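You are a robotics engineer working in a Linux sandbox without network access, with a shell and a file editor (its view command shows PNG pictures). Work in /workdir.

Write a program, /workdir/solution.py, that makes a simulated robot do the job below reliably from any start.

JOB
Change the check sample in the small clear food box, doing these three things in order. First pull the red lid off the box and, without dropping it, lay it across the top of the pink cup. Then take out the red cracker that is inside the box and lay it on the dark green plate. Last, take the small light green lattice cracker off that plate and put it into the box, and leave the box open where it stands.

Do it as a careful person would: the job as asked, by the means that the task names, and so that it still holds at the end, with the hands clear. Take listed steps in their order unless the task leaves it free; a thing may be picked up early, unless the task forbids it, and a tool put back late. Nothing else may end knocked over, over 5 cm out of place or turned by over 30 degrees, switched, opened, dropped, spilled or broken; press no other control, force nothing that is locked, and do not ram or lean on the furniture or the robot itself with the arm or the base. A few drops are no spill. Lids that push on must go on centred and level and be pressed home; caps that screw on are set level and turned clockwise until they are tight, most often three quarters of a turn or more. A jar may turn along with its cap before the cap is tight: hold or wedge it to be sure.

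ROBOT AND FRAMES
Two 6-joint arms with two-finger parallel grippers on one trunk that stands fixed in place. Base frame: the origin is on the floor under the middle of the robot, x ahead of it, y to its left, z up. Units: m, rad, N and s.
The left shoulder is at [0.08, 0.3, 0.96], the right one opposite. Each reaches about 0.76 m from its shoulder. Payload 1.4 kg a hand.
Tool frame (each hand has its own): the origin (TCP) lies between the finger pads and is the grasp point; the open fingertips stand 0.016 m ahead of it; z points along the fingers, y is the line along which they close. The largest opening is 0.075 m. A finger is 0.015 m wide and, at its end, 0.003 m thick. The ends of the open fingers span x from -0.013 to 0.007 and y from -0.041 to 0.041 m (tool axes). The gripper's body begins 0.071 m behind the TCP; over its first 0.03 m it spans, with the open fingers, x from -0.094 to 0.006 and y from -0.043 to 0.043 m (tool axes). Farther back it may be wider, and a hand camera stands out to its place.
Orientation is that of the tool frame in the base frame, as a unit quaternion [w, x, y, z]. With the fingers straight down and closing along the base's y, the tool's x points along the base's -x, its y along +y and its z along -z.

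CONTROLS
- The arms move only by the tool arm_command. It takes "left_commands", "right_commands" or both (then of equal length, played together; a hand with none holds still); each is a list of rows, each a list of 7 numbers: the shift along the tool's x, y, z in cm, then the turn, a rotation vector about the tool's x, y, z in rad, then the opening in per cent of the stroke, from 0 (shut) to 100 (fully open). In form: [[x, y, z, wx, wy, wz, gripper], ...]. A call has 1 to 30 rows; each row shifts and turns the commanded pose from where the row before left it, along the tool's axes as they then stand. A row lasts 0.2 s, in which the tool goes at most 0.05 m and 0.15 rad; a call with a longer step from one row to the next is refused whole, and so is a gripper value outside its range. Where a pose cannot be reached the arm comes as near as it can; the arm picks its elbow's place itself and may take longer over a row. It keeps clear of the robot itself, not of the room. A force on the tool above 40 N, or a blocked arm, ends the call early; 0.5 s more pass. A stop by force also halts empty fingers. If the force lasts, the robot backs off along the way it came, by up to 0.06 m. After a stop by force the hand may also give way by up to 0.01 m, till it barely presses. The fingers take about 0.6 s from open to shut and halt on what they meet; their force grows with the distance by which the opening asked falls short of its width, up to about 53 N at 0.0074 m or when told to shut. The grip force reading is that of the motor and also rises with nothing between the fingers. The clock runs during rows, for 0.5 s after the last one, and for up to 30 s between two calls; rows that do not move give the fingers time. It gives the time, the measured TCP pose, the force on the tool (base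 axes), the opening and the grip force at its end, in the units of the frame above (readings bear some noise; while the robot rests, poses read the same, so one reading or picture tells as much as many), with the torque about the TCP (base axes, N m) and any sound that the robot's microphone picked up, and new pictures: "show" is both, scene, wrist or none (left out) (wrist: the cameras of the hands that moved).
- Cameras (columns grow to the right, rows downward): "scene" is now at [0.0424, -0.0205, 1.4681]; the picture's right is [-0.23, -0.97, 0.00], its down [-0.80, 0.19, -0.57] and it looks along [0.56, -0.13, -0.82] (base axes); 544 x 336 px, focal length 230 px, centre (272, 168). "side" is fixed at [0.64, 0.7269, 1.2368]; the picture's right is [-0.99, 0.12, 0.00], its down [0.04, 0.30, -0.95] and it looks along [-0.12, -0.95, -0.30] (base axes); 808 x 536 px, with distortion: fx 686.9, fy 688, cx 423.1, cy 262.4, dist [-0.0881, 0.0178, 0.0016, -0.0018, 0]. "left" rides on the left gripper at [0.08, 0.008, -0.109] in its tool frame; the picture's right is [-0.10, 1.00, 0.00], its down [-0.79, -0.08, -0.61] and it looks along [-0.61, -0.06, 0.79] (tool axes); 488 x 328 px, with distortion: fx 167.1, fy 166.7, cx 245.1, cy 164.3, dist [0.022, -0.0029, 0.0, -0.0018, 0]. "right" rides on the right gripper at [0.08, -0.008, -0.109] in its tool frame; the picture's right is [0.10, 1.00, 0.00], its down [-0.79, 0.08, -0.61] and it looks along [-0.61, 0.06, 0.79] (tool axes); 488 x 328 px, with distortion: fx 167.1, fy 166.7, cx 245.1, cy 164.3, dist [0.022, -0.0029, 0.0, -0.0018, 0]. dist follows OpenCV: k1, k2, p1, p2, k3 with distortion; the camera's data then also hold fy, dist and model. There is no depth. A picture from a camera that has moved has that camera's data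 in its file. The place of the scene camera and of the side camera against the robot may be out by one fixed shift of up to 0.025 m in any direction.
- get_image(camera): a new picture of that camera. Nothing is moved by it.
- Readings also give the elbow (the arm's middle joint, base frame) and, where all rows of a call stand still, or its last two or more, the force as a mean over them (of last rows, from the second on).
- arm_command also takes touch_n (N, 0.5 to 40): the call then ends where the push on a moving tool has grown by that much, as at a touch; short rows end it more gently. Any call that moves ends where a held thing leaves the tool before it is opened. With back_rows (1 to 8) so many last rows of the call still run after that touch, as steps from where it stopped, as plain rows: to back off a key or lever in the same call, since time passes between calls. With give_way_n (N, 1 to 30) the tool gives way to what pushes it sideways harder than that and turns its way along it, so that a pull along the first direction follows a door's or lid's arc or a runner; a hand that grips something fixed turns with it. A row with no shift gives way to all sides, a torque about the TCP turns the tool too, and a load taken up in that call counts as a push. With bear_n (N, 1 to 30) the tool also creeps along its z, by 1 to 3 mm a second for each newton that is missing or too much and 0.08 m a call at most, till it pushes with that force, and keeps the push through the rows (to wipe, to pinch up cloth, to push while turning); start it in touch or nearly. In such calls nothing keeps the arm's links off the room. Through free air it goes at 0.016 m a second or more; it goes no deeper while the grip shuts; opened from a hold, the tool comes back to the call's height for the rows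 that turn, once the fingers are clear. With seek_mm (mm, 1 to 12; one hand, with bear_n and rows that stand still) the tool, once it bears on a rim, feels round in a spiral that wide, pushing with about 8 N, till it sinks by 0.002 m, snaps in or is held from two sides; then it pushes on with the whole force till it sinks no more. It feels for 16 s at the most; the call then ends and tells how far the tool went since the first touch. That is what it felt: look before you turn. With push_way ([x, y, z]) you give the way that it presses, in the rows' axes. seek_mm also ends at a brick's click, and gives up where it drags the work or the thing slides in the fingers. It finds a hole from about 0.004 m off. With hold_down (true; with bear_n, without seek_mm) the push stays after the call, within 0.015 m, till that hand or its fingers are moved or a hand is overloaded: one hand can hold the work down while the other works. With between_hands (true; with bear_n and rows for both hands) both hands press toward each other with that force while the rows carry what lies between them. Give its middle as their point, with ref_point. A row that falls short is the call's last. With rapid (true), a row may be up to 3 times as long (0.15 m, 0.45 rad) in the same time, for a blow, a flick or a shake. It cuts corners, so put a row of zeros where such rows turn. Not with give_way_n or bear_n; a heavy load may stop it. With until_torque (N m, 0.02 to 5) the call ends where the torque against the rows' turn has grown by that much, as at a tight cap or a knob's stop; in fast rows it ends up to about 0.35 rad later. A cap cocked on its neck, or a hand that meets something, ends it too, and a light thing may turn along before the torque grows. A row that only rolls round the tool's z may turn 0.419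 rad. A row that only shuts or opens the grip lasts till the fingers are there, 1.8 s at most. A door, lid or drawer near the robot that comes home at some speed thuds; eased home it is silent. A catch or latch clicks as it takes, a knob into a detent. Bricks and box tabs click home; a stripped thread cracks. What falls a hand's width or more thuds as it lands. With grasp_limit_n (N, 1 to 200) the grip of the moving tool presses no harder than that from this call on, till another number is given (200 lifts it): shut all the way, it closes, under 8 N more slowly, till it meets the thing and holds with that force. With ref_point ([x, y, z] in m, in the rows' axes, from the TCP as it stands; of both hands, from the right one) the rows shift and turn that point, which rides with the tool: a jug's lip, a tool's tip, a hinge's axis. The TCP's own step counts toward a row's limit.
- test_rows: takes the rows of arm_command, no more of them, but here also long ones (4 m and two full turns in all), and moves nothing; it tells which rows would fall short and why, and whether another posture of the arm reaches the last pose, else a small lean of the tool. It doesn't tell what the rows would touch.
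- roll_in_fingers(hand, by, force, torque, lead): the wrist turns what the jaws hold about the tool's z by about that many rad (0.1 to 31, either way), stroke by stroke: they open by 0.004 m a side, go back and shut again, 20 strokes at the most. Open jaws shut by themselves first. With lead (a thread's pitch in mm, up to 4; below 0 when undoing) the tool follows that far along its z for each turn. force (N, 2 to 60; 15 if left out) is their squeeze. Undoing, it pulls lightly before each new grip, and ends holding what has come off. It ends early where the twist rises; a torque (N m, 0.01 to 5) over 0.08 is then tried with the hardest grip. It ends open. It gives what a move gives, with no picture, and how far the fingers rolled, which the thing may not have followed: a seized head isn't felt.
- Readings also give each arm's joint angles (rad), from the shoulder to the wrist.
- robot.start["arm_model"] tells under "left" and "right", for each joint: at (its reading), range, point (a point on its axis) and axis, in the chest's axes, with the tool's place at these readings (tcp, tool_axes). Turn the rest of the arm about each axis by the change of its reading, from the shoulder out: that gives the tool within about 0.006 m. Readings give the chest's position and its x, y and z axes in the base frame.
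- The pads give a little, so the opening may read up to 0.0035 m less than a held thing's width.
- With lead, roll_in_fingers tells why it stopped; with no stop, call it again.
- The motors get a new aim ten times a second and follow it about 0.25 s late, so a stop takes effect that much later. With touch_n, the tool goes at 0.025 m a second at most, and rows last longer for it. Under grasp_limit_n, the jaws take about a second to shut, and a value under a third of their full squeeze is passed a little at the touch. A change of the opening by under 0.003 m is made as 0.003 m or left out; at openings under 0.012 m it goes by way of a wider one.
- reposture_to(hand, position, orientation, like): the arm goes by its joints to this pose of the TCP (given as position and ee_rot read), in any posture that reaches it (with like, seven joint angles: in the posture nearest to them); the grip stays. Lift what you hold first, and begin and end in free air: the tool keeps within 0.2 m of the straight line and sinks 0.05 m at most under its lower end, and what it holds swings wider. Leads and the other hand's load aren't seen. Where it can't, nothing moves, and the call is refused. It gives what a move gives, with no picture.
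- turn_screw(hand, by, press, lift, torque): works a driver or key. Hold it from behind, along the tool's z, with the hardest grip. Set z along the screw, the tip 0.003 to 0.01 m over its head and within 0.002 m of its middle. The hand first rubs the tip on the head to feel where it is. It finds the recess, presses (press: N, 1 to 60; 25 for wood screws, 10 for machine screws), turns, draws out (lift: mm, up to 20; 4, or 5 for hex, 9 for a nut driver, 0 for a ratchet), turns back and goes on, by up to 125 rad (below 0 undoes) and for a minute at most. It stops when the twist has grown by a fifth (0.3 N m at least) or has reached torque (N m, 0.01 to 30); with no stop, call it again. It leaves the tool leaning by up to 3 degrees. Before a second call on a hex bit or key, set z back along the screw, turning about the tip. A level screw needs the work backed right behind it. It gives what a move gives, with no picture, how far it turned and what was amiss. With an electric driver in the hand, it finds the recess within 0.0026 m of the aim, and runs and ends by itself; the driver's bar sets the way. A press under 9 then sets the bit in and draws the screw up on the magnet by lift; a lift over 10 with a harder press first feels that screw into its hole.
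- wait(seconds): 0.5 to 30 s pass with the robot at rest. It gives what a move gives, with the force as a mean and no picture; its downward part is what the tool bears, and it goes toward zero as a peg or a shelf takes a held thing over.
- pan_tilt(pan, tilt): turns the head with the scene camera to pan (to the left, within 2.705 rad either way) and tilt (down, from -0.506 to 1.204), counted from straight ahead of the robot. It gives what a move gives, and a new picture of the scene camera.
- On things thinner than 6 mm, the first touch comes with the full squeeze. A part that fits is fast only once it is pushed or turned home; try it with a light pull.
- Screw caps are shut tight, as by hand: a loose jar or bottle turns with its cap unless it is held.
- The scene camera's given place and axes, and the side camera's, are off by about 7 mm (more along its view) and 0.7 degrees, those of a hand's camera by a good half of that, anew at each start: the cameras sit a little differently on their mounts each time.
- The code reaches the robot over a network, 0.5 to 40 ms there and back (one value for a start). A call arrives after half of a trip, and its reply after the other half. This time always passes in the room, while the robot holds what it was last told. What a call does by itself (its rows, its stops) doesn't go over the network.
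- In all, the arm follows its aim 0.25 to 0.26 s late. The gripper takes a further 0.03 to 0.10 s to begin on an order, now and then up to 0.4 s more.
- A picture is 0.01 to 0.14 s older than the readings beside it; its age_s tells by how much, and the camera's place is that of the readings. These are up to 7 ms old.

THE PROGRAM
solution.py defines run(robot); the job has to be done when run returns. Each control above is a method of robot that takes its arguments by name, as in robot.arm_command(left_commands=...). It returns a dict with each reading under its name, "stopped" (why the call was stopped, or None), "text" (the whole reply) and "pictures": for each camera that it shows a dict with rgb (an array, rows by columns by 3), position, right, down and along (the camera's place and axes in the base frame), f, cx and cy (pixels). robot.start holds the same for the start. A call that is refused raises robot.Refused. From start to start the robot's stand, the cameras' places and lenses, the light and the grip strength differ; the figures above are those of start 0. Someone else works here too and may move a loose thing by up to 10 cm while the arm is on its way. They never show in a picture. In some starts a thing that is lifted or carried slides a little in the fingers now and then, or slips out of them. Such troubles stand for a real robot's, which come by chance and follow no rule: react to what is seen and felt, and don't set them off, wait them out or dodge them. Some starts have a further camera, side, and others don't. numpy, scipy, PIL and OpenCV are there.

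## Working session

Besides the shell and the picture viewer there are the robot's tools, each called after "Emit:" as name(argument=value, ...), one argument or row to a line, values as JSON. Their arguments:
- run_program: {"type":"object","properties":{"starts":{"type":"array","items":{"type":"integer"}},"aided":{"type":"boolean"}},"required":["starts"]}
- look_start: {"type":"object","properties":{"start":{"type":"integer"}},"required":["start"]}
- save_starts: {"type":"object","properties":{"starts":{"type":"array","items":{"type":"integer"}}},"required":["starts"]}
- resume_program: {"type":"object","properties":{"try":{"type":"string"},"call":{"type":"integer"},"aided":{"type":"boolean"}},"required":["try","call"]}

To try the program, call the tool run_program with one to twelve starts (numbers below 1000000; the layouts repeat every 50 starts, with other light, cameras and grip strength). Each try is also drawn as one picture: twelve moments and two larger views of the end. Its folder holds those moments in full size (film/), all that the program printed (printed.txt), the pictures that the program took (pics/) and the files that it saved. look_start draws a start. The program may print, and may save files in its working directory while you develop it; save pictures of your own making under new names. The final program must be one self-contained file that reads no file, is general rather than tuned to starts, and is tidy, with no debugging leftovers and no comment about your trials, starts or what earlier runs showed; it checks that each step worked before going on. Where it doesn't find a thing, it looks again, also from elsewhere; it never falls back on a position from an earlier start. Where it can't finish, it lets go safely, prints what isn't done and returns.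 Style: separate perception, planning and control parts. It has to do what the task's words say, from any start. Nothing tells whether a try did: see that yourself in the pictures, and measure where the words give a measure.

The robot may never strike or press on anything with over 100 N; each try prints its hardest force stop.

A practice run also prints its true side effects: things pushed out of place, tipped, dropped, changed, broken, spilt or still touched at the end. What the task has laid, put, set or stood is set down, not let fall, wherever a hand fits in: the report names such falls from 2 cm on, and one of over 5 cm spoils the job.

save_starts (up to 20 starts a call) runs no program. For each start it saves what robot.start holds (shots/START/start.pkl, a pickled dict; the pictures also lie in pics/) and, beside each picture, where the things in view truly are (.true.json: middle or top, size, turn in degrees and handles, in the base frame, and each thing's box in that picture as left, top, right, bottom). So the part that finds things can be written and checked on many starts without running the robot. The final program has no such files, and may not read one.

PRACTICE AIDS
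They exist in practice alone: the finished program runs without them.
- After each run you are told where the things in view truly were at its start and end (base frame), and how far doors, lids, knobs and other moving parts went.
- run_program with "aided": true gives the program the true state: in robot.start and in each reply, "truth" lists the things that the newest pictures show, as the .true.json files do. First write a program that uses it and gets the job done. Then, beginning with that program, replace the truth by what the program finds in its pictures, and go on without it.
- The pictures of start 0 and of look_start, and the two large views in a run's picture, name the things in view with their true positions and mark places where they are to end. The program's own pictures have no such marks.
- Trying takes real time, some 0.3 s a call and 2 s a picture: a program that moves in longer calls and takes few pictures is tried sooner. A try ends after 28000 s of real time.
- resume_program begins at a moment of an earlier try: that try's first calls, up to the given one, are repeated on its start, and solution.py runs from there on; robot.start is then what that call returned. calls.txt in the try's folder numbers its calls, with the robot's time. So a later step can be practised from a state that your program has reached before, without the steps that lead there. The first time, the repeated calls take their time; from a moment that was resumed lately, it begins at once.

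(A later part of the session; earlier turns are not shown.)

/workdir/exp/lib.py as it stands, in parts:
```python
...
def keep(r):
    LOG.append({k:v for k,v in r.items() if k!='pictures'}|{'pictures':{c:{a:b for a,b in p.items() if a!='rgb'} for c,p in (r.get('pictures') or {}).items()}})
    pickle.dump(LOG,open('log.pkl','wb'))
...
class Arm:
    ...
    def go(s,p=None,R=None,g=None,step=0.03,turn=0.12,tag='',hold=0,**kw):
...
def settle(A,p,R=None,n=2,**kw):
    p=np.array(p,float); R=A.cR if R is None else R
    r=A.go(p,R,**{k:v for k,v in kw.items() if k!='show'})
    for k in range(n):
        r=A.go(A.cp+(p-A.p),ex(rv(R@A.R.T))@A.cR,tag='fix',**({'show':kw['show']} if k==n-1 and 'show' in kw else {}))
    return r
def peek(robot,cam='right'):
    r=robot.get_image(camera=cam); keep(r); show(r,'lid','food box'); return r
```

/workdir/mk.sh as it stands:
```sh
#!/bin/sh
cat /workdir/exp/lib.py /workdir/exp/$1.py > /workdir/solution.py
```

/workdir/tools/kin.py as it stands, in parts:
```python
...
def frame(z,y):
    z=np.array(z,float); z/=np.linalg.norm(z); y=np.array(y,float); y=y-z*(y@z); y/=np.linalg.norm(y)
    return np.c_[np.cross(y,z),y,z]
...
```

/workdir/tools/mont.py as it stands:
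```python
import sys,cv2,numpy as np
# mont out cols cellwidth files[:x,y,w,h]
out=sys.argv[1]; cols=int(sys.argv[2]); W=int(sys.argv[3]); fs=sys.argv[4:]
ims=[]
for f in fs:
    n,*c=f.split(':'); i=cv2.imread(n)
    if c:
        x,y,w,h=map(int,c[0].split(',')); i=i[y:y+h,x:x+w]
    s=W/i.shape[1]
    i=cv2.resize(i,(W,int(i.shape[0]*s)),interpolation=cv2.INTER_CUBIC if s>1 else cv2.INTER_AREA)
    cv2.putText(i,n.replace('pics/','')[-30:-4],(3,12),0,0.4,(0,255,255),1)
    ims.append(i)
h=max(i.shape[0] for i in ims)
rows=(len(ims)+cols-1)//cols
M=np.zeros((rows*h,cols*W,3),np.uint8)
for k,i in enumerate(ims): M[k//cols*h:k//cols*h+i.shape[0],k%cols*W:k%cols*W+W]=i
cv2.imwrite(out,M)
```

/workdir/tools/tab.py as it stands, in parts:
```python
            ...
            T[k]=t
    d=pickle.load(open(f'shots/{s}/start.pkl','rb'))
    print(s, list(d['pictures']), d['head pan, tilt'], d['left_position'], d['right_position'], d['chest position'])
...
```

Emit:
run_program(
  starts=[6],
  aided=true,
)

```text
start 6: the program ran to its end; ended at 51 s after 46 calls; force stops 0; side effects: food box was pushed out of place; picture: runs/011_start6/film.png
truly, at the start (base frame, m): food box middle [0.5, 0.03, 0.83], turned 0.0 degrees; cracker middle [0.5, 0.03, 0.812], turned -90.0 degrees; side plate middle [0.51, -0.18, 0.81], turned -90.0 degrees; cracker middle [0.51, -0.18, 0.814], turned -90.0 degrees; marker pen middle [0.63, -0.351, 0.808], turned -90.0 degrees; lid middle [0.5, 0.03, 0.859], turned 0.0 degrees; marker cap middle [0.682, -0.351, 0.809], turned -90.0 degrees; top right chest drawer middle [0.554, -0.194, 0.644], slid to 0.0 (shut 0.0, open 0.343); top left chest drawer middle [0.554, 0.194, 0.644], slid to 0.0 (shut 0.0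, open 0.343); dial middle [0.71, -0.3, 0.848], turned to 0.0 degrees (shut 0.0, open 355.0); kitchen timer middle [0.71, -0.3, 0.817], turned -90.0 degrees; plastic cup middle [0.66, -0.05, 0.85], turned -90.0 degrees; tumbler middle [0.78, 0.33, 0.846], turned -90.0 degrees; dish cloth middle [0.582, 0.638, 0.801], its own corners [[0.478, 0.747, 0.801], [0.472, 0.54, 0.801], [0.681, 0.533, 0.801], [0.686, 0.74, 0.802]], 100% lying open
truly, at the end (base frame, m): food box middle [0.552, -0.007, 0.83], turned 0.0 degrees; cracker middle [0.553, -0.006, 0.812], turned -90.0 degrees; side plate middle [0.51, -0.18, 0.81], turned -90.0 degrees; cracker middle [0.51, -0.18, 0.814], turned -90.0 degrees; lid middle [0.552, -0.007, 0.859], turned 0.0 degrees; top left chest drawer middle [0.554, 0.194, 0.644], slid to 0.0 (shut 0.0, open 0.343); plastic cup middle [0.665, -0.051, 0.85], turned -93.0 degrees; top right chest drawer middle [0.554, -0.194, 0.644], slid to 0.0 (shut 0.0, open 0.343); tumbler middle [0.78, 0.33, 0.846], turned -90.0 degrees; marker pen middle [0.63, -0.351, 0.808], turned -90.0 degrees; kitchen timer middle [0.71, -0.3, 0.817], turned -90.0 degrees; dial middle [0.71, -0.3, 0.848], turned to 0.0 degrees (shut 0.0, open 355.0); marker cap middle [0.682, -0.351, 0.809], turned -90.0 degrees; middle left chest drawer middle [0.554, 0.194, 0.419], slid to 0.0 (shut 0.0, open 0.343); middle right chest drawer middle [0.554, -0.194, 0.419], slid to 0.0 (shut 0.0, open 0.343)
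truly, parts that move: top right chest drawer slides from 0 (shut) to 343 (open) mm: 0 at the start, 0 to 0 on the way, 0 at the end; top left chest drawer slides from 0 (shut) to 343 (open) mm: 0 at the start, 0 to 0 on the way, 0 at the end; dial turns from 0 (shut) to 355 (open) degrees: 0 at the start, 0 to 0 on the way, 0 at the end; middle left chest drawer slides from 0 (shut) to 343 (open) mm: 0 at the start, 0 to 0 on the way, 0 at the end; middle right chest drawer slides from 0 (shut) to 343 (open) mm: 0 at the start, 0 to 0 on the way, 0 at the end
t=37.5 cmd [ 0.4101 -0.0068  0.8678] got [ 0.408  -0.0073  0.8697] d(mm) [-2.1 -0.5  1.9] rot [ 0.2 -0.2  0.1] F [-3.5 -1.5  2.4] w 0.0 gf 40.6 stop None
      lid [0.519, -0.009, 0.859] yaw -1.0 tilt 0 [0.851, 0.868]
      food box [0.519, -0.009, 0.83] yaw -1.0 tilt 0 [0.8, 0.861]
== z 0.8697 tcp-centre -0.11100000000000004
[34] right  t=38.3 cmd [ 0.3801 -0.0068  0.8678] got [ 0.3816 -0.0078  0.8629] d(mm) [ 1.5 -1.  -4.9] rot [-0.6  0.4  0.4] F [ 3.1  2.6 -3.1] w 0.0 gf 41.5 stop None
[35] right  t=39.2 cmd [ 0.394 -0.009  0.826] got [ 0.3923 -0.0109  0.8289] d(mm) [-1.7 -1.9  2.9] rot [-0.  -0.  -0.2] F [-2.  -2.3  4.8] w 0.0 gf 41.4 stop None
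[36] right fix t=39.9 cmd [ 0.3957 -0.0071  0.8231] got [ 0.3939 -0.0089  0.8247] d(mm) [-1.8 -1.8  1.6] rot [-0.1 -0.1 -0.2] F [-2.8 -0.9  3. ] w 0.0 gf 41.5 stop None
[37] right fix t=40.6 cmd [ 0.3958 -0.0072  0.8244] got [ 0.394  -0.0088  0.8249] d(mm) [-1.8 -1.6  0.5] rot [-0.3 -0.1 -0.2] F [-1.1 -0.2  1.2] w 0.0 gf 41.1 stop None
[38] right  t=44.1 cmd [ 0.4398 -0.0072  0.8244] got [ 0.4388 -0.006   0.8288] d(mm) [-1.   1.2  4.4] rot [ 0.6 -0.6 -0.1] F [-3.1 -2.2  1.7] w 0.0 gf 41.1 stop None
      lid [0.538, -0.008, 0.859] yaw -1.0 tilt 0 [0.851, 0.868]
      food box [0.538, -0.008, 0.83] yaw -1.0 tilt 0 [0.8, 0.861]
== z 0.8288 tcp-centre -0.09920000000000001
[40] right  t=44.8 cmd [ 0.4098 -0.0072  0.8244] got [ 0.4131 -0.0084  0.8216] d(mm) [ 3.3 -1.2 -2.8] rot [-0.4  0.1 -0.3] F [ 2.7  1.3 -0.7] w 0.0 gf 41.1 stop None
[41] right  t=45.5 cmd [ 0.413 -0.008  0.818] got [ 0.4143 -0.0084  0.822 ] d(mm) [ 1.3 -0.4  4. ] rot [ 0.2 -0.3 -0.1] F [-1.4 -1.1  3.4] w 0.0 gf 41.3 stop None
[42] right fix t=46.2 cmd [ 0.4117 -0.0076  0.814 ] got [ 0.4137 -0.0077  0.8208] d(mm) [ 2.  -0.1  6.8] rot [ 0.7 -0.6 -0.3] F [-2.5 -2.7  3.1] w 0.0 gf 41.8 stop None
[43] right fix t=47.0 cmd [ 0.411  -0.0079  0.8112] got [ 0.4144 -0.0077  0.8205] d(mm) [3.4 0.2 9.3] rot [ 1.2 -1.  -0.6] F [-2.3 -3.3  3.5] w 0.0 gf 41.1 stop None
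[44] right  t=50.5 cmd [ 0.456  -0.0079  0.8112] got [ 0.4534 -0.0019  0.8208] d(mm) [-2.6  6.   9.6] rot [ 1.5 -0.9  0.3] F [-5.  -1.6  3.6] w 0.0 gf 41.2 stop None
      lid [0.552, -0.007, 0.859] yaw 0.0 tilt 0 [0.851, 0.868]
      food box [0.552, -0.007, 0.83] yaw 0.0 tilt 0 [0.8, 0.861]
== z 0.8208 tcp-centre -0.09860000000000002
[46] right  t=51.2 cmd [ 0.426  -0.0079  0.8112] got [ 0.4342 -0.0047  0.8209] d(mm) [8.2 3.2 9.7] rot [ 2.2 -1.3 -0.5] F [ 4.1  1.4 -1.7] w 0.0 gf 41.0 stop None
```

```bash
cd /workdir; R=$(ls -d runs/* | tail -1); grep -E "==|  lid" $R/printed.txt; python3 tools/mont.py view/a.png 4 380 $(ls $R/pics/*left.png | tail -7|head -4| sed 's/$/:180,70,130,130/') $(ls $R/pics/*left.png | tail -3 | sed 's/$/:160,0,130,130/')
```

```text
      lid [0.5, 0.019, 0.859] yaw -1.0 tilt 0 [0.851, 0.868]
== z 0.8728 tcp-centre 0.0683
      lid [0.5, 0.009, 0.859] yaw -1.0 tilt 0 [0.851, 0.868]
== z 0.8417 tcp-centre 0.0573
      lid [0.5, 0.001, 0.859] yaw -1.0 tilt 0 [0.851, 0.868]
== z 0.8365 tcp-centre 0.0576
      lid [0.5, -0.009, 0.859] yaw -1.0 tilt 0 [0.851, 0.868]
== z 0.8267 tcp-centre 0.0562
      lid [0.519, -0.009, 0.859] yaw -1.0 tilt 0 [0.851, 0.868]
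== z 0.8697 tcp-centre -0.11100000000000004
      lid [0.538, -0.008, 0.859] yaw -1.0 tilt 0 [0.851, 0.868]
== z 0.8288 tcp-centre -0.09920000000000001
      lid [0.552, -0.007, 0.859] yaw 0.0 tilt 0 [0.851, 0.868]
== z 0.8208 tcp-centre -0.09860000000000002
```

View /workdir/view/a.png

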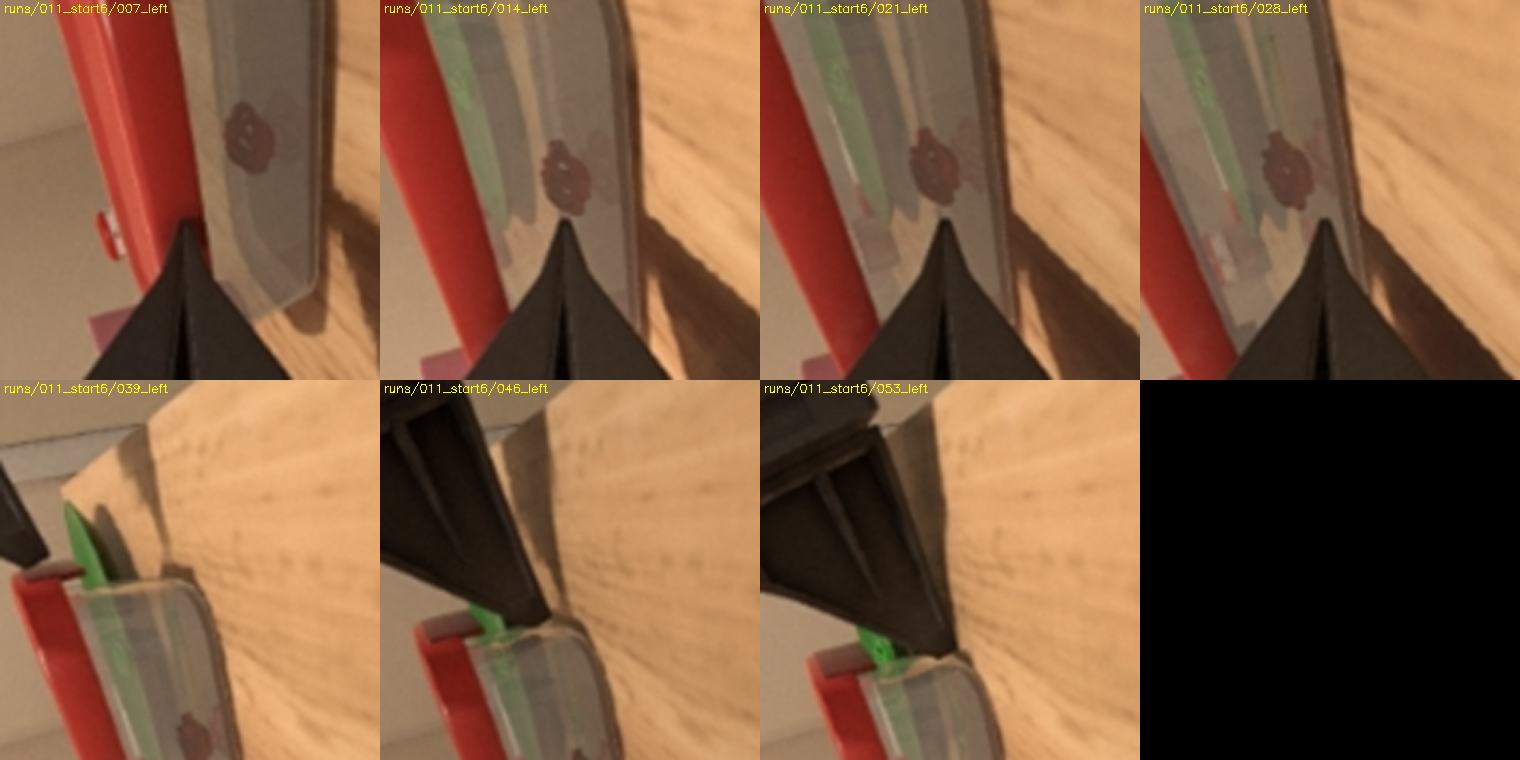

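```bash
cd /workdir; cat runs/010_start6/calls.txt | tail -16 | tr '\n' ';'; cat > exp/e8.py <<'E'
def run(robot):
    L=Arm(robot,'left'); Rr=Arm(robot,'right')
    for n in (3,6,12,20,35):
        Rr.go(g=0,hold=3,grasp_limit_n=n); peek(robot,'left')
        if Rr.w<0.05: break
E
./mk.sh e8; cat > tools/last.sh <<'E'
#!/bin/sh
ls -d /workdir/runs/* | tail -1
E
chmod +x tools/last.sh
```

```text
14 13.8 s get_image;15 15.1 s arm_command;16 15.1 s get_image;17 16.2 s arm_command;18 16.2 s get_image;19 17.4 s arm_command;20 17.4 s get_image;21 18.5 s arm_command;22 18.5 s get_image;23 19.6 s arm_command;24 19.6 s get_image;25 19.6 s get_image;26 21.1 s arm_command;27 21.1 s get_image;28 21.1 s get_image;29 21.2 s get_image;
```

Emit:
resume_program(
  try="runs/010_start6",
  call=24,
  aided=true,
)

```text
start 6: the program ran to its end; ended at 29 s after 10 calls; force stops 0; side effects: food box is still touched; food box/cap is still touched; picture: runs/012_start6/film.png
truly, at the start (base frame, m): food box middle [0.5, 0.03, 0.83], turned 0.0 degrees; cracker middle [0.5, 0.03, 0.812], turned -90.0 degrees; side plate middle [0.51, -0.18, 0.81], turned -90.0 degrees; cracker middle [0.51, -0.18, 0.814], turned -90.0 degrees; marker pen middle [0.63, -0.351, 0.808], turned -90.0 degrees; lid middle [0.5, 0.03, 0.859], turned 0.0 degrees; marker cap middle [0.682, -0.351, 0.809], turned -90.0 degrees; top right chest drawer middle [0.554, -0.194, 0.644], slid to 0.0 (shut 0.0, open 0.343); top left chest drawer middle [0.554, 0.194, 0.644], slid to 0.0 (shut 0.0, open 0.343); dial middle [0.71, -0.3, 0.848], turned to 0.0 degrees (shut 0.0, open 355.0); kitchen timer middle [0.71, -0.3, 0.817], turned -90.0 degrees; plastic cup middle [0.66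, -0.05, 0.85], turned -90.0 degrees; tumbler middle [0.78, 0.33, 0.846], turned -90.0 degrees; dish cloth middle [0.582, 0.638, 0.801], its own corners [[0.478, 0.747, 0.801], [0.472, 0.54, 0.801], [0.681, 0.533, 0.801], [0.686, 0.74, 0.802]], 100% lying open
truly, at the end (base frame, m): food box middle [0.517, 0.026, 0.831], turned -8.0 degrees; cracker middle [0.516, 0.027, 0.812], turned -96.0 degrees; side plate middle [0.51, -0.18, 0.81], turned -90.0 degrees; cracker middle [0.51, -0.18, 0.814], turned -90.0 degrees; lid middle [0.517, 0.026, 0.86], turned -7.0 degrees; plastic cup middle [0.66, -0.05, 0.85], turned -90.0 degrees; top left chest drawer middle [0.554, 0.194, 0.644], slid to 0.0 (shut 0.0, open 0.343); top right chest drawer middle [0.554, -0.194, 0.644], slid to 0.0 (shut 0.0, open 0.343); tumbler middle [0.78, 0.33, 0.846], turned -90.0 degrees; marker pen middle [0.63, -0.351, 0.808], turned -90.0 degrees; kitchen timer middle [0.71, -0.3, 0.817], turned -90.0 degrees; dial middle [0.71, -0.3, 0.848], turned to 0.0 degrees (shut 0.0, open 355.0); middle left chest drawer middle [0.554, 0.194, 0.419], slid to 0.0 (shut 0.0, open 0.343); marker cap middle [0.682, -0.351, 0.809], turned -90.0 degrees
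truly, parts that move: top right chest drawer slides from 0 (shut) to 343 (open) mm: 0 at the start, 0 to 0 on the way, 0 at the end; top left chest drawer slides from 0 (shut) to 343 (open) mm: 0 at the start, 0 to 0 on the way, 0 at the end; dial turns from 0 (shut) to 355 (open) degrees: 0 at the start, 0 to 0 on the way, 0 at the end; middle left chest drawer slides from 0 (shut) to 343 (open) mm: 0 at the start, 0 to 0 on the way, 0 at the end
[1] right  t=23.5 cmd [0.4328 0.0313 0.8282] got [0.4333 0.0315 0.8271] d(mm) [ 0.5  0.2 -1.1] rot [-0.4  0.1  0.1] F [-2.7 -1.3  2.2] w 0.0659 gf 3.8 stop None
      lid [0.516, 0.025, 0.859] yaw -8.0 tilt 0 [0.851, 0.868]
      food box [0.516, 0.025, 0.83] yaw -8.0 tilt 0 [0.8, 0.861]
[3] right  t=24.9 cmd [0.4328 0.0313 0.8282] got [0.4334 0.0315 0.8271] d(mm) [ 0.6  0.2 -1.1] rot [-0.4  0.1  0.1] F [-1.2 -2.5  0.3] w 0.0659 gf 3.8 stop None
      lid [0.516, 0.025, 0.859] yaw -8.0 tilt 0 [0.851, 0.868]
      food box [0.516, 0.025, 0.83] yaw -8.0 tilt 0 [0.8, 0.861]
[5] right  t=26.2 cmd [0.4328 0.0313 0.8282] got [0.4335 0.0315 0.8271] d(mm) [ 0.7  0.2 -1.1] rot [-0.4  0.1  0.1] F [-1.8 -1.7  2.4] w 0.0655 gf 9.0 stop None
      lid [0.516, 0.025, 0.859] yaw -8.0 tilt 0 [0.851, 0.868]
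      food box [0.516, 0.025, 0.83] yaw -8.0 tilt 0 [0.8, 0.861]
[7] right  t=27.5 cmd [0.4328 0.0313 0.8282] got [0.4337 0.0314 0.8273] d(mm) [ 0.9  0.1 -0.9] rot [-0.6 -0.1  0.2] F [-1.2 -0.5  1.6] w 0.0649 gf 19.9 stop None
      lid [0.516, 0.026, 0.859] yaw -8.0 tilt 0 [0.851, 0.868]
      food box [0.516, 0.026, 0.83] yaw -8.0 tilt 0 [0.8, 0.861]
[9] right  t=28.8 cmd [0.4328 0.0313 0.8282] got [0.4338 0.0314 0.8272] d(mm) [ 1.   0.1 -1. ] rot [-0.6 -0.1  0.1] F [-1.9 -2.   2.6] w 0.0647 gf 32.8 stop None
      lid [0.517, 0.026, 0.86] yaw -7.0 tilt 0 [0.851, 0.868]
      food box [0.517, 0.026, 0.831] yaw -8.0 tilt 0 [0.8, 0.861]
```

```bash
cd /workdir; cat > exp/e9.py <<'E'
def run(robot):
    L=Arm(robot,'left'); Rr=Arm(robot,'right'); Rr.g=0
    S=frame((0.0,-1,-.2),(0,0,-1))
    settle(L,[0.495,0.115,0.872],S,g=50,show='wrist')
    L.go(L.cp+[0,-0.026,0],step=0.004); peek(robot,'left')
    L.go(g=0,hold=3); peek(robot,'left')
    for k in range(6):
        L.go(L.cp+[0,0,0.015],step=0.005); print('   R',L.r['right_position'],L.r['right_contact_force'],L.r['right_width']); r=peek(robot,'left')
        if 'ound' in L.r['text']: print(L.r['text'])
    peek(robot,'side')
E
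./mk.sh e9
```

```text
(no output)
```

Emit:
resume_program(
  try="runs/012_start6",
  call=34,
  aided=true,
)

```text
start 6: the program ran to its end; ended at 41 s after 20 calls; force stops 0; side effects: food box was pushed out of place; food box is still touched; food box/cap is still touched; picture: runs/013_start6/film.png
truly, at the start (base frame, m): food box middle [0.5, 0.03, 0.83], turned 0.0 degrees; cracker middle [0.5, 0.03, 0.812], turned -90.0 degrees; side plate middle [0.51, -0.18, 0.81], turned -90.0 degrees; cracker middle [0.51, -0.18, 0.814], turned -90.0 degrees; marker pen middle [0.63, -0.351, 0.808], turned -90.0 degrees; lid middle [0.5, 0.03, 0.859], turned 0.0 degrees; marker cap middle [0.682, -0.351, 0.809], turned -90.0 degrees; top right chest drawer middle [0.554, -0.194, 0.644], slid to 0.0 (shut 0.0, open 0.343); top left chest drawer middle [0.554, 0.194, 0.644], slid to 0.0 (shut 0.0, open 0.343); dial middle [0.71, -0.3, 0.848], turned to 0.0 degrees (shut 0.0, open 355.0); kitchen timer middle [0.71, -0.3, 0.817], turned -90.0 degrees; plastic cup middle [0.66, -0.05, 0.85], turned -90.0 degrees; tumbler middle [0.78, 0.33, 0.846], turned -90.0 degrees; dish cloth middle [0.582, 0.638, 0.801], its own corners [[0.478, 0.747, 0.801], [0.472, 0.54, 0.801], [0.681, 0.533, 0.801], [0.686, 0.74, 0.802]], 100% lying open
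truly, at the end (base frame, m): food box middle [0.527, 0.03, 0.9], turned -6.0 degrees; cracker middle [0.523, 0.03, 0.881], turned -96.0 degrees; side plate middle [0.51, -0.18, 0.81], turned -90.0 degrees; cracker middle [0.51, -0.18, 0.814], turned -90.0 degrees; lid middle [0.526, 0.025, 0.928], turned -6.0 degrees; plastic cup middle [0.66, -0.05, 0.85], turned -90.0 degrees; top left chest drawer middle [0.554, 0.194, 0.644], slid to 0.0 (shut 0.0, open 0.343); top right chest drawer middle [0.554, -0.194, 0.644], slid to 0.0 (shut 0.0, open 0.343); tumbler middle [0.78, 0.33, 0.846], turned -90.0 degrees; marker pen middle [0.63, -0.351, 0.808], turned -90.0 degrees; kitchen timer middle [0.71, -0.3, 0.817], turned -90.0 degrees; dial middle [0.71, -0.3, 0.848], turned to 0.0 degrees (shut 0.0, open 355.0); middle left chest drawer middle [0.554, 0.194, 0.419], slid to 0.0 (shut 0.0, open 0.343)
truly, parts that move: top right chest drawer slides from 0 (shut) to 343 (open) mm: 0 at the start, 0 to 0 on the way, 0 at the end; top left chest drawer slides from 0 (shut) to 343 (open) mm: 0 at the start, 0 to 0 on the way, 0 at the end; dial turns from 0 (shut) to 355 (open) degrees: 0 at the start, 0 to 0 on the way, 0 at the end; middle left chest drawer slides from 0 (shut) to 343 (open) mm: 0 at the start, 0 to 0 on the way, 0 at the end
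[1.0, 0.0, 0.0], [0.0, 1.0, 0.0], [0.0, 0.0, 1.0]]
head pan, tilt: [-0.051, 1.061]
stopped in row 2 (right hand): the held thing left the tool; the commanded pose is now the measured one
      lid [0.522, 0.027, 0.867] yaw -7.0 tilt 7 [0.846, 0.888]
      food box [0.525, 0.029, 0.838] yaw -7.0 tilt 7 [0.796, 0.88]
[8] left  t=35.8 cmd [0.4965 0.0911 0.8927] got [0.4987 0.0934 0.8814] d(mm) [  2.2   2.3 -11.3] rot [1.2 1.2 0.9] F [ 1.8  0.4 -1.8] w 0.0163 gf 56.8 stop None
   R [0.4293, 0.0309, 0.8231] [-2.4, -1.9, 1.1] 0.0
      lid [0.525, 0.03, 0.867] yaw -6.0 tilt 8 [0.846, 0.888]
      food box [0.528, 0.033, 0.838] yaw -6.0 tilt 8 [0.797, 0.88]
[10] left  t=37.0 cmd [0.4965 0.0911 0.9077] got [0.4986 0.0931 0.8865] d(mm) [  2.1   2.  -21.2] rot [2.6 2.4 1.6] F [ 1.  -0.5 -5.9] w 0.0163 gf 56.6 stop None
   R [0.4293, 0.0312, 0.8234] [-3.1, -1.1, 1.3] 0.0
      lid [0.526, 0.03, 0.869] yaw -5.0 tilt 9 [0.85, 0.889]
      food box [0.527, 0.034, 0.841] yaw -5.0 tilt 9 [0.8, 0.881]
[12] left  t=38.1 cmd [0.4965 0.0911 0.9227] got [0.4953 0.0892 0.9027] d(mm) [ -1.2  -1.9 -20. ] rot [2.8 4.1 1.3] F [ 1.1  0.  -3.3] w 0.0162 gf 57.0 stop None
   R [0.4293, 0.0315, 0.8237] [-0.9, -1.8, 1.0] 0.0
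      lid [0.522, 0.026, 0.884] yaw -6.0 tilt 9 [0.867, 0.902]
      food box [0.523, 0.03, 0.856] yaw -6.0 tilt 9 [0.817, 0.894]
[14] left  t=39.2 cmd [0.4965 0.0911 0.9377] got [0.4965 0.0893 0.9173] d(mm) [  0.   -1.8 -20.4] rot [2.8 4.6 1.3] F [-0.2 -0.6 -3.5] w 0.0162 gf 56.6 stop None
   R [0.4294, 0.0315, 0.8237] [-1.5, -0.9, 0.9] 0.0
      lid [0.523, 0.026, 0.899] yaw -6.0 tilt 9 [0.882, 0.915]
      food box [0.523, 0.03, 0.87] yaw -6.0 tilt 9 [0.832, 0.908]
[16] left  t=40.3 cmd [0.4965 0.0911 0.9527] got [0.4984 0.0888 0.9317] d(mm) [  1.9  -2.3 -21. ] rot [2.8 4.6 1.3] F [-1.4 -0.6 -3.4] w 0.0162 gf 57.2 stop None
   R [0.4295, 0.0315, 0.8238] [-1.1, -0.5, 1.2] 0.0
      lid [0.525, 0.025, 0.913] yaw -6.0 tilt 9 [0.896, 0.93]
      food box [0.525, 0.03, 0.884] yaw -6.0 tilt 9 [0.846, 0.922]
[18] left  t=41.4 cmd [0.4965 0.0911 0.9677] got [0.4996 0.0888 0.9473] d(mm) [  3.1  -2.3 -20.4] rot [2.8 4.4 1.3] F [-1.   0.6 -3.6] w 0.0162 gf 57.1 stop None
   R [0.4296, 0.0315, 0.8238] [-2.6, -1.4, 1.0] 0.0
      lid [0.526, 0.025, 0.928] yaw -6.0 tilt 9 [0.911, 0.945]
      food box [0.527, 0.03, 0.9] yaw -6.0 tilt 9 [0.862, 0.938]
      lid [0.526, 0.025, 0.928] yaw -6.0 tilt 9 [0.911, 0.945]
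      food box [0.527, 0.03, 0.9] yaw -6.0 tilt 9 [0.862, 0.938]
```

```bash
cd /workdir; R=$(tools/last.sh); head -12 $R/printed.txt; python3 tools/mont.py view/a.png 4 380 $(ls $R/pics/*left.png | tail -9| sed -n '1,4p;6p;8p;9p' | sed 's/$/:150,0,200,200/') $(ls $R/pics/*side.png | tail -1 | sed 's/$/:400,190,200,200/')
```

```text
[1] left  t=29.7 cmd [0.495 0.115 0.872] got [0.495  0.1154 0.8798] d(mm) [0.  0.4 7.8] rot [ 0.1 -1.2 -0. ] F [-4.4  0.   1.5] w 0.038 gf 0.0 stop None
[2] left fix t=30.4 cmd [0.495  0.1146 0.8642] got [0.4957 0.1152 0.874 ] d(mm) [0.7 0.6 9.8] rot [ 0.3 -1.1 -0.1] F [-5.6 -1.3  1.7] w 0.038 gf 0.1 stop None
[3] left fix t=31.1 cmd [0.4943 0.1144 0.8622] got [0.4957 0.1152 0.8736] d(mm) [ 1.4  0.8 11.4] rot [ 0.4 -1.  -0.2] F [-1.2 -1.4  1.7] w 0.038 gf 0.1 stop None
[4] left  t=33.1 cmd [0.4943 0.0884 0.8622] got [0.4931 0.09   0.8631] d(mm) [-1.2  1.6  0.9] rot [-0.5  0.  -0.3] F [ 4.6  2.1 -1.7] w 0.038 gf 0.0 stop None
      lid [0.517, 0.025, 0.86] yaw -8.0 tilt 1 [0.851, 0.87]
      food box [0.517, 0.025, 0.831] yaw -8.0 tilt 1 [0.8, 0.862]
[6] left  t=34.6 cmd [0.4943 0.0884 0.8622] got [0.4965 0.0911 0.8777] d(mm) [ 2.2  2.7 15.5] rot [-3.8 -2.9 -1.5] F [-0.2  0.  -0.9] w 0.0165 gf 58.0 stop stopped in row 2 (right hand): the held thing left the tool; the commanded pose is now the measured one
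time_s: 34.6
left_position: [0.4965, 0.0911, 0.8777]
left_ee_rot: [0.004, 0.02, 0.75, -0.661]
left_contact_force: [-0.2, 0.0, -0.9]
left_mean force: [5.29, 0.82, -0.44]
```

View /workdir/view/a.png

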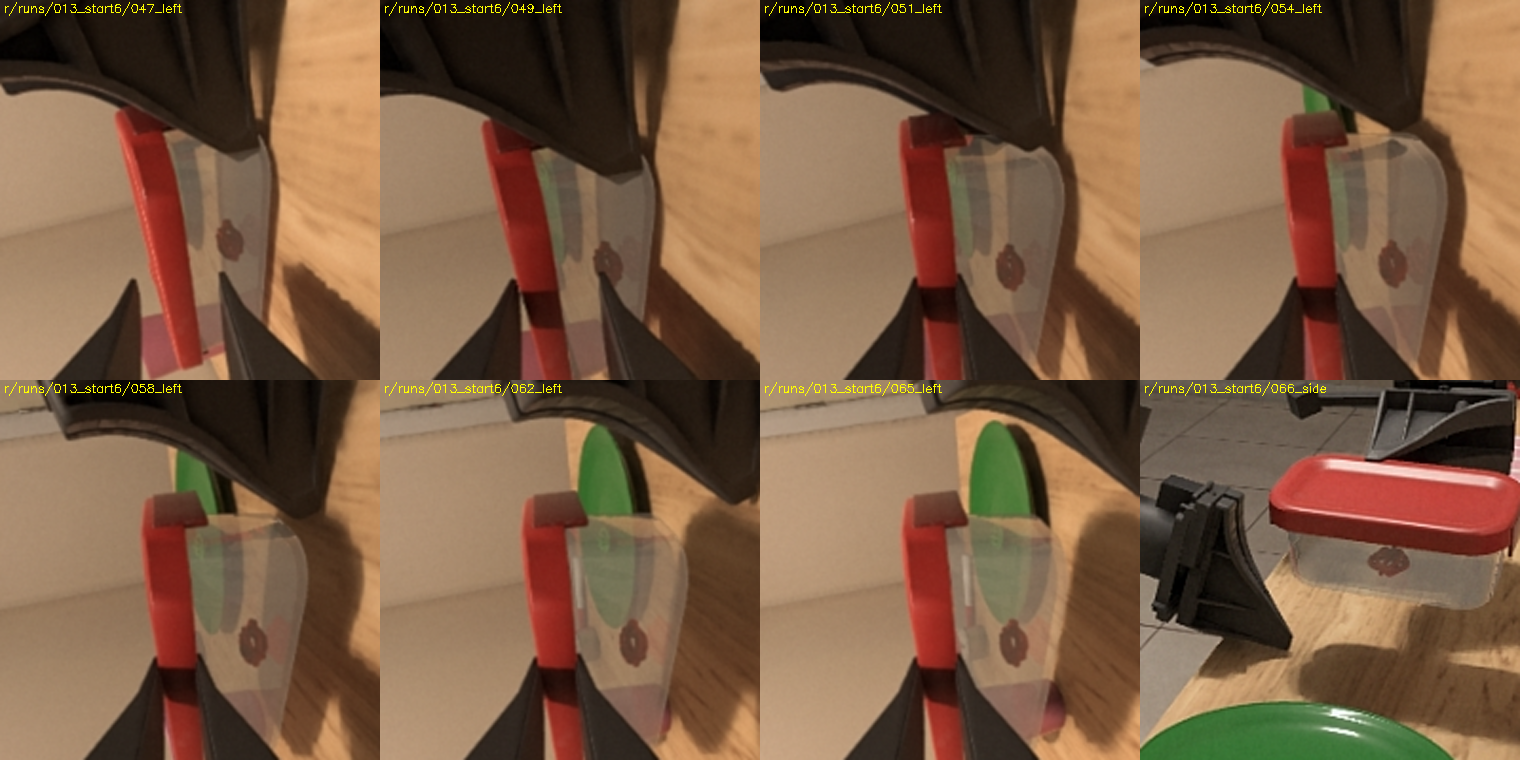

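```bash
cd /workdir; cat > exp/e10.py <<'E'
def run(robot):
    L=Arm(robot,'left'); Rr=Arm(robot,'right')
    O=frame((1,0,-.01),(0,1,0))
    settle(Rr,[0.40,0.0295,0.820],O); peek(robot,'left')
    for k in range(5):
        Rr.go(Rr.cp+[0.010,0,0],step=0.003); peek(robot,'left'); print(Rr.q)
    peek(robot)
    for n in (3,12,30):
        Rr.go(g=0,hold=3,grasp_limit_n=n); peek(robot,'left')
    peek(robot,'side')
E
./mk.sh e10
```

```text
(no output)
```

Emit:
resume_program(
  try="runs/009_start6",
  call=14,
  aided=true,
)

```text
start 6: the program ran to its end; ended at 27 s after 22 calls; force stops 0; side effects: food box was pushed out of place; picture: runs/014_start6/film.png
truly, at the start (base frame, m): food box middle [0.5, 0.03, 0.83], turned 0.0 degrees; cracker middle [0.5, 0.03, 0.812], turned -90.0 degrees; side plate middle [0.51, -0.18, 0.81], turned -90.0 degrees; cracker middle [0.51, -0.18, 0.814], turned -90.0 degrees; marker pen middle [0.63, -0.351, 0.808], turned -90.0 degrees; lid middle [0.5, 0.03, 0.859], turned 0.0 degrees; marker cap middle [0.682, -0.351, 0.809], turned -90.0 degrees; top right chest drawer middle [0.554, -0.194, 0.644], slid to 0.0 (shut 0.0, open 0.343); top left chest drawer middle [0.554, 0.194, 0.644], slid to 0.0 (shut 0.0, open 0.343); dial middle [0.71, -0.3, 0.848], turned to 0.0 degrees (shut 0.0, open 355.0); kitchen timer middle [0.71, -0.3, 0.817], turned -90.0 degrees; plastic cup middle [0.66, -0.05, 0.85], turned -90.0 degrees; tumbler middle [0.78, 0.33, 0.846], turned -90.0 degrees; dish cloth middle [0.582, 0.638, 0.801], its own corners [[0.478, 0.747, 0.801], [0.472, 0.54, 0.801], [0.681, 0.533, 0.801], [0.686, 0.74, 0.802]], 100% lying open
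truly, at the end (base frame, m): food box middle [0.556, 0.021, 0.83], turned -24.0 degrees; cracker middle [0.55, 0.023, 0.812], turned -113.0 degrees; side plate middle [0.51, -0.18, 0.81], turned -90.0 degrees; cracker middle [0.51, -0.18, 0.814], turned -90.0 degrees; lid middle [0.556, 0.021, 0.859], turned -24.0 degrees; plastic cup middle [0.66, -0.05, 0.85], turned -90.0 degrees; top left chest drawer middle [0.554, 0.194, 0.644], slid to 0.0 (shut 0.0, open 0.343); top right chest drawer middle [0.554, -0.194, 0.644], slid to 0.0 (shut 0.0, open 0.343); tumbler middle [0.78, 0.33, 0.846], turned -90.0 degrees; marker pen middle [0.63, -0.351, 0.808], turned -90.0 degrees; kitchen timer middle [0.71, -0.3, 0.817], turned -90.0 degrees; dial middle [0.71, -0.3, 0.848], turned to 0.0 degrees (shut 0.0, open 355.0); middle left chest drawer middle [0.554, 0.194, 0.419], slid to 0.0 (shut 0.0, open 0.343); marker cap middle [0.682, -0.351, 0.809], turned -90.0 degrees
truly, parts that move: top right chest drawer slides from 0 (shut) to 343 (open) mm: 0 at the start, 0 to 0 on the way, 0 at the end; top left chest drawer slides from 0 (shut) to 343 (open) mm: 0 at the start, 0 to 0 on the way, 0 at the end; dial turns from 0 (shut) to 355 (open) degrees: 0 at the start, 0 to 0 on the way, 0 at the end; middle left chest drawer slides from 0 (shut) to 343 (open) mm: 0 at the start, 0 to 0 on the way, 0 at the end
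0.0326 0.8195] d(mm) [-8.3  4.9  6.3] rot [0.7 8.8 0.6] F [-2.9 -2.2  4.1] w 0.075 gf 0.2 stop None
      lid [0.521, 0.026, 0.859] yaw -5.0 tilt 0 [0.851, 0.868]
      food box [0.521, 0.026, 0.83] yaw -5.0 tilt 0 [0.8, 0.861]
[ 0.979  0.949  0.     2.061 -1.349  2.548  0.094]
      lid [0.521, 0.026, 0.859] yaw -5.0 tilt 0 [0.851, 0.868]
      food box [0.521, 0.026, 0.83] yaw -5.0 tilt 0 [0.8, 0.861]
[16] right  t=24.5 cmd [0.4552 0.0277 0.8132] got [0.4473 0.0332 0.8196] d(mm) [-7.9  5.5  6.4] rot [0.7 8.8 0.7] F [-2.4 -1.6  1.6] w 0.0686 gf 3.8 stop None
      lid [0.525, 0.025, 0.859] yaw -11.0 tilt 0 [0.851, 0.868]
      food box [0.525, 0.025, 0.83] yaw -11.0 tilt 0 [0.8, 0.861]
[18] right  t=25.8 cmd [0.4552 0.0277 0.8132] got [0.4481 0.034  0.8194] d(mm) [-7.1  6.3  6.2] rot [0.7 8.6 1. ] F [-0.8  0.1  1. ] w 0.063 gf 11.5 stop None
      lid [0.53, 0.022, 0.859] yaw -18.0 tilt 0 [0.851, 0.868]
      food box [0.53, 0.022, 0.83] yaw -18.0 tilt 0 [0.8, 0.861]
[20] right  t=26.6 cmd [0.4552 0.0277 0.8132] got [0.4481 0.0344 0.819 ] d(mm) [-7.1  6.7  5.8] rot [1.  8.8 0.9] F [ 0.4 -0.4  1.4] w 0.0456 gf 0.2 stop stopped in row 3 (right hand): the held thing left the tool; the commanded pose is now the measured one
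time_s: 26.6
left_position: [0.4809, 0.1591, 0.8715]
left_ee_rot: [0.064, -0.074, 0.766, -0.635]
left_contact_force: [2.3, 0.5, -0.7]
left_mean force: [1.24, 0.58, -1.4]
left_moment: [0.07, 0.01, 0.01]
left_width: 0.038
left_gripper_force: 0.1
left_joint angles: [-0.065, 0.813, 0.0, 1.78, -0.059, 0.227, 0.616]
left_elbow: [0.2721, 0.3141, 1.1409]
right_position: [0.4481, 0.0344, 0.819]
right_ee_rot: [0.689, 0.007, 0.725, 0.01]
right_contact_force: [0.4, -0.4, 1.4]
right_mean force: [-1.59, -0.91, 1.62]
right_moment: [0.2, -0.29, 0.22]
right_width: 0.0456
right_gripper_force: 0.2
right_joint angles: [0.977, 0.955, 0.0, 2.054, -1.351, 2.539, 0.096]
right_elbow: [0.192, -0.1049, 1.1128]
right joints allow a turn about the tool's z of: [1.222, -2.094]
chest position: [-0.0001, -0.0001, 0.96]
chest axes: [[1.0, 0.0, 0.0], [0.0, 1.0, 0.0], [0.0, 0.0, 1.0]]
head pan, tilt: [-0.051, 1.061]
stopped in row 3 (right hand): the held thing left the tool; the commanded pose is now the measured one
      lid [0.556, 0.021, 0.859] yaw -24.0 tilt 0 [0.851, 0.868]
      food box [0.556, 0.021, 0.83] yaw -24.0 tilt 0 [0.8, 0.861]
      lid [0.556, 0.021, 0.859] yaw -24.0 tilt 0 [0.851, 0.868]
      food box [0.556, 0.021, 0.83] yaw -24.0 tilt 0 [0.8, 0.861]
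```

```bash
cd /workdir; R=$(tools/last.sh); head -8 $R/printed.txt; python3 tools/mont.py view/a.png 4 380 $(ls $R/pics/*left.png | tail -9| sed -n '1p;3,6p;9p' | sed 's/$/:170,0,130,130/') $(ls $R/pics/*right.png | tail -1 | sed 's/$/:170,130,150,150/') $(ls $R/pics/*side.png | tail -1 | sed 's/$/:400,230,150,150/')
```

```text
[1] right  t=14.7 cmd [0.4    0.0295 0.82  ] got [0.3974 0.0304 0.8234] d(mm) [-2.6  0.9  3.4] rot [-0.2  3.2  0.2] F [-1.7 -1.9  3.6] w 0.075 gf 0.1 stop None
[2] right fix t=15.4 cmd [0.4026 0.0286 0.8166] got [0.3974 0.0304 0.8234] d(mm) [-5.2  1.8  6.8] rot [-0.4  6.5  0.6] F [-1.1 -2.5  3.4] w 0.075 gf 0.1 stop None
[3] right fix t=16.1 cmd [0.4052 0.0277 0.8132] got [0.3975 0.0304 0.8234] d(mm) [-7.7  2.7 10.2] rot [-0.6  9.7  0.9] F [-3.  -1.7  3.4] w 0.075 gf 0.0 stop None
      lid [0.5, 0.03, 0.859] yaw 0.0 tilt 0 [0.851, 0.868]
      food box [0.5, 0.03, 0.83] yaw 0.0 tilt 0 [0.8, 0.861]
[5] right  t=17.5 cmd [0.4152 0.0277 0.8132] got [0.4076 0.03   0.8235] d(mm) [-7.6  2.3 10.3] rot [-0.   9.4  0.3] F [-2.2 -1.1  2.9] w 0.075 gf 0.1 stop None
      lid [0.5, 0.03, 0.859] yaw 0.0 tilt 0 [0.851, 0.868]
      food box [0.5, 0.03, 0.83] yaw 0.0 tilt 0 [0.8, 0.861]
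```

View /workdir/view/a.png

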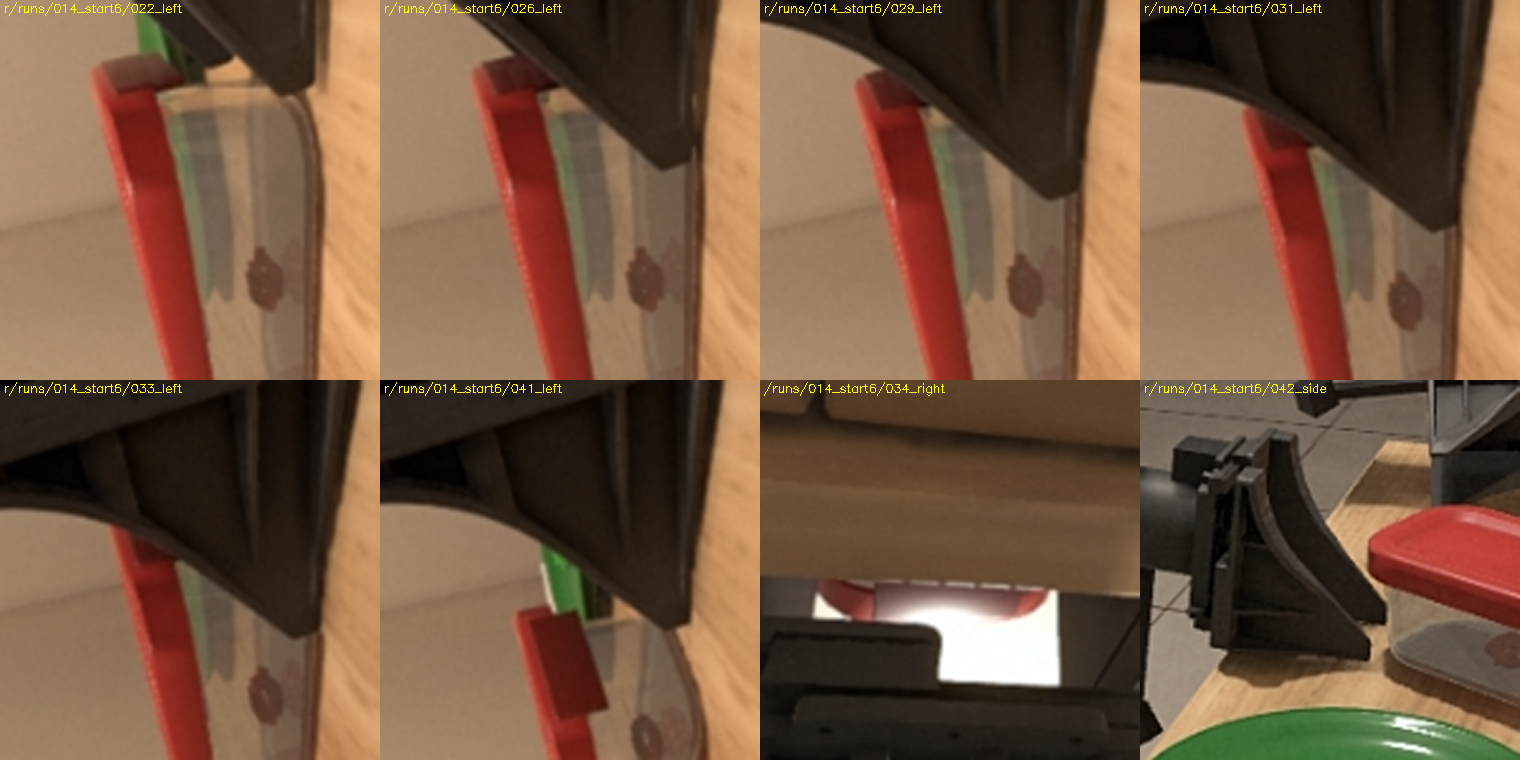

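```bash
cd /workdir; cat > tools/col.py <<'E'
import pickle,json,numpy as np,cv2
np.set_printoptions(precision=2,suppress=True,linewidth=200)
def proj(c,P):
    d=np.atleast_2d(P)-c['position']; x=d@c['right']/(d@c['along']); y=d@c['down']/(d@c['along'])
    if 'dist' in c:
        k1,k2,p1,p2,k3=c['dist']; r=x*x+y*y; s=1+k1*r+k2*r*r
        x,y=x*s+2*p1*x*y+p2*(r+2*x*x),y*s+p1*(r+2*y*y)+2*p2*x*y
    return np.c_[c['f']*x+c['cx'],c.get('fy',c['f'])*y+c['cy']]
if __name__=='__main__':
  import matplotlib; matplotlib.use('Agg')
  import matplotlib.pyplot as plt
  fig,ax=plt.subplots(2,3,figsize=(15,9))
  for k,(s,cam) in enumerate([(0,'scene'),(9,'scene'),(7,'scene'),(6,'right'),(14,'left'),(3,'right')]):
    d=pickle.load(open(f'shots/{s}/start.pkl','rb')); im=d['pictures'][cam]['rgb'].reshape(-1,3)[::2].astype(float)+4
    a=ax.flat[k]; a.scatter(np.log(im[:,0]/im[:,1]),np.log(im[:,2]/im[:,1]),c=np.clip(im/255,0,1),s=1); a.set_xlim(-1.5,2.2); a.set_ylim(-1.5,0.8); a.grid()
  plt.tight_layout(); plt.savefig('view/a.png',dpi=90)
E
python3 tools/col.py; python3 - <<'E'
import pickle,numpy as np
for s in range(0,60,4):
    d=pickle.load(open(f'/workdir/shots/{s}/start.pkl','rb'))['pictures']
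    print(s,[(c,p['rgb'].shape[:2],p['f'],p['cx'],p['cy']) for c,p in d.items() if c!='side'],d['scene']['position'])
E
```

```text
0 [('scene', (336, 544), 230.1, 272.0, 168.0), ('right', (328, 488), 167.1, 245.1, 164.3), ('left', (328, 488), 167.1, 245.1, 164.3)] [ 0.0424 -0.0205  1.4681]
4 [('scene', (336, 544), 279.3, 272.0, 168.0), ('right', (328, 488), 167.1, 245.1, 164.3), ('left', (328, 488), 167.1, 245.1, 164.3)] [ 0.0493 -0.0258  1.4772]
8 [('scene', (336, 544), 226.5, 272.0, 168.0), ('right', (328, 488), 167.1, 245.1, 164.3), ('left', (328, 488), 167.1, 245.1, 164.3)] [0.0271 0.0209 1.4549]
12 [('scene', (336, 544), 202.4, 272.0, 168.0), ('right', (328, 488), 167.1, 245.1, 164.3), ('left', (328, 488), 167.1, 245.1, 164.3)] [ 0.0432 -0.0451  1.4788]
16 [('scene', (336, 544), 237.1, 272.0, 168.0), ('right', (328, 488), 167.1, 245.1, 164.3), ('left', (328, 488), 167.1, 245.1, 164.3)] [ 0.027  -0.0406  1.4611]
20 [('scene', (336, 544), 272.7, 272.0, 168.0), ('right', (328, 488), 167.1, 245.1, 164.3), ('left', (328, 488), 167.1, 245.1, 164.3)] [ 0.0354 -0.0136  1.4603]
24 [('scene', (336, 544), 233.7, 272.0, 168.0), ('right', (328, 488), 167.1, 245.1, 164.3), ('left', (328, 488), 167.1, 245.1, 164.3)] [0.0408 0.0139 1.4652]
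28 [('scene', (336, 544), 269.3, 272.0, 168.0), ('right', (328, 488), 167.1, 245.1, 164.3), ('left', (328, 488), 167.1, 245.1, 164.3)] [ 0.0442 -0.0068  1.4678]
32 [('scene', (336, 544), 210.3, 272.0, 168.0), ('right', (328, 488), 167.1, 245.1, 164.3), ('left', (328, 488), 167.1, 245.1, 164.3)] [ 0.0286 -0.0143  1.4548]
36 [('scene', (336, 544), 265.3, 272.0, 168.0), ('right', (328, 488), 167.1, 245.1, 164.3), ('left', (328, 488), 167.1, 245.1, 164.3)] [0.0385 0.0029 1.4619]
40 [('scene', (336, 544), 231.7, 272.0, 168.0), ('right', (328, 488), 167.1, 245.1, 164.3), ('left', (328, 488), 167.1, 245.1, 164.3)] [0.0527 0.0041 1.4773]
44 [('scene', (336, 544), 266.0, 272.0, 168.0), ('right', (328, 488), 167.1, 245.1, 164.3), ('left', (328, 488), 167.1, 245.1, 164.3)] [ 0.0333 -0.0417  1.4668]
48 [('scene', (336, 544), 278.4, 272.0, 168.0), ('right', (328, 488), 167.1, 245.1, 164.3), ('left', (328, 488), 167.1, 245.1, 164.3)] [ 0.0219 -0.0292  1.4534]
52 [('scene', (336, 544), 232.9, 272.0, 168.0), ('right', (328, 488), 167.1, 245.1, 164.3), ('left', (328, 488), 167.1, 245.1, 164.3)] [ 0.044  -0.0336  1.4739]
56 [('scene', (336, 544), 248.4, 272.0, 168.0), ('right', (328, 488), 167.1, 245.1, 164.3), ('left', (328, 488), 167.1, 245.1, 164.3)] [ 0.047  -0.0369  1.4789]Traceback (most recent call last):
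  File "/workdir/tools/col.py", line 10, in <module>
    import matplotlib; matplotlib.use('Agg')
    ^^^^^^^^^^^^^^^^^
ModuleNotFoundError: No module named 'matplotlib'
```

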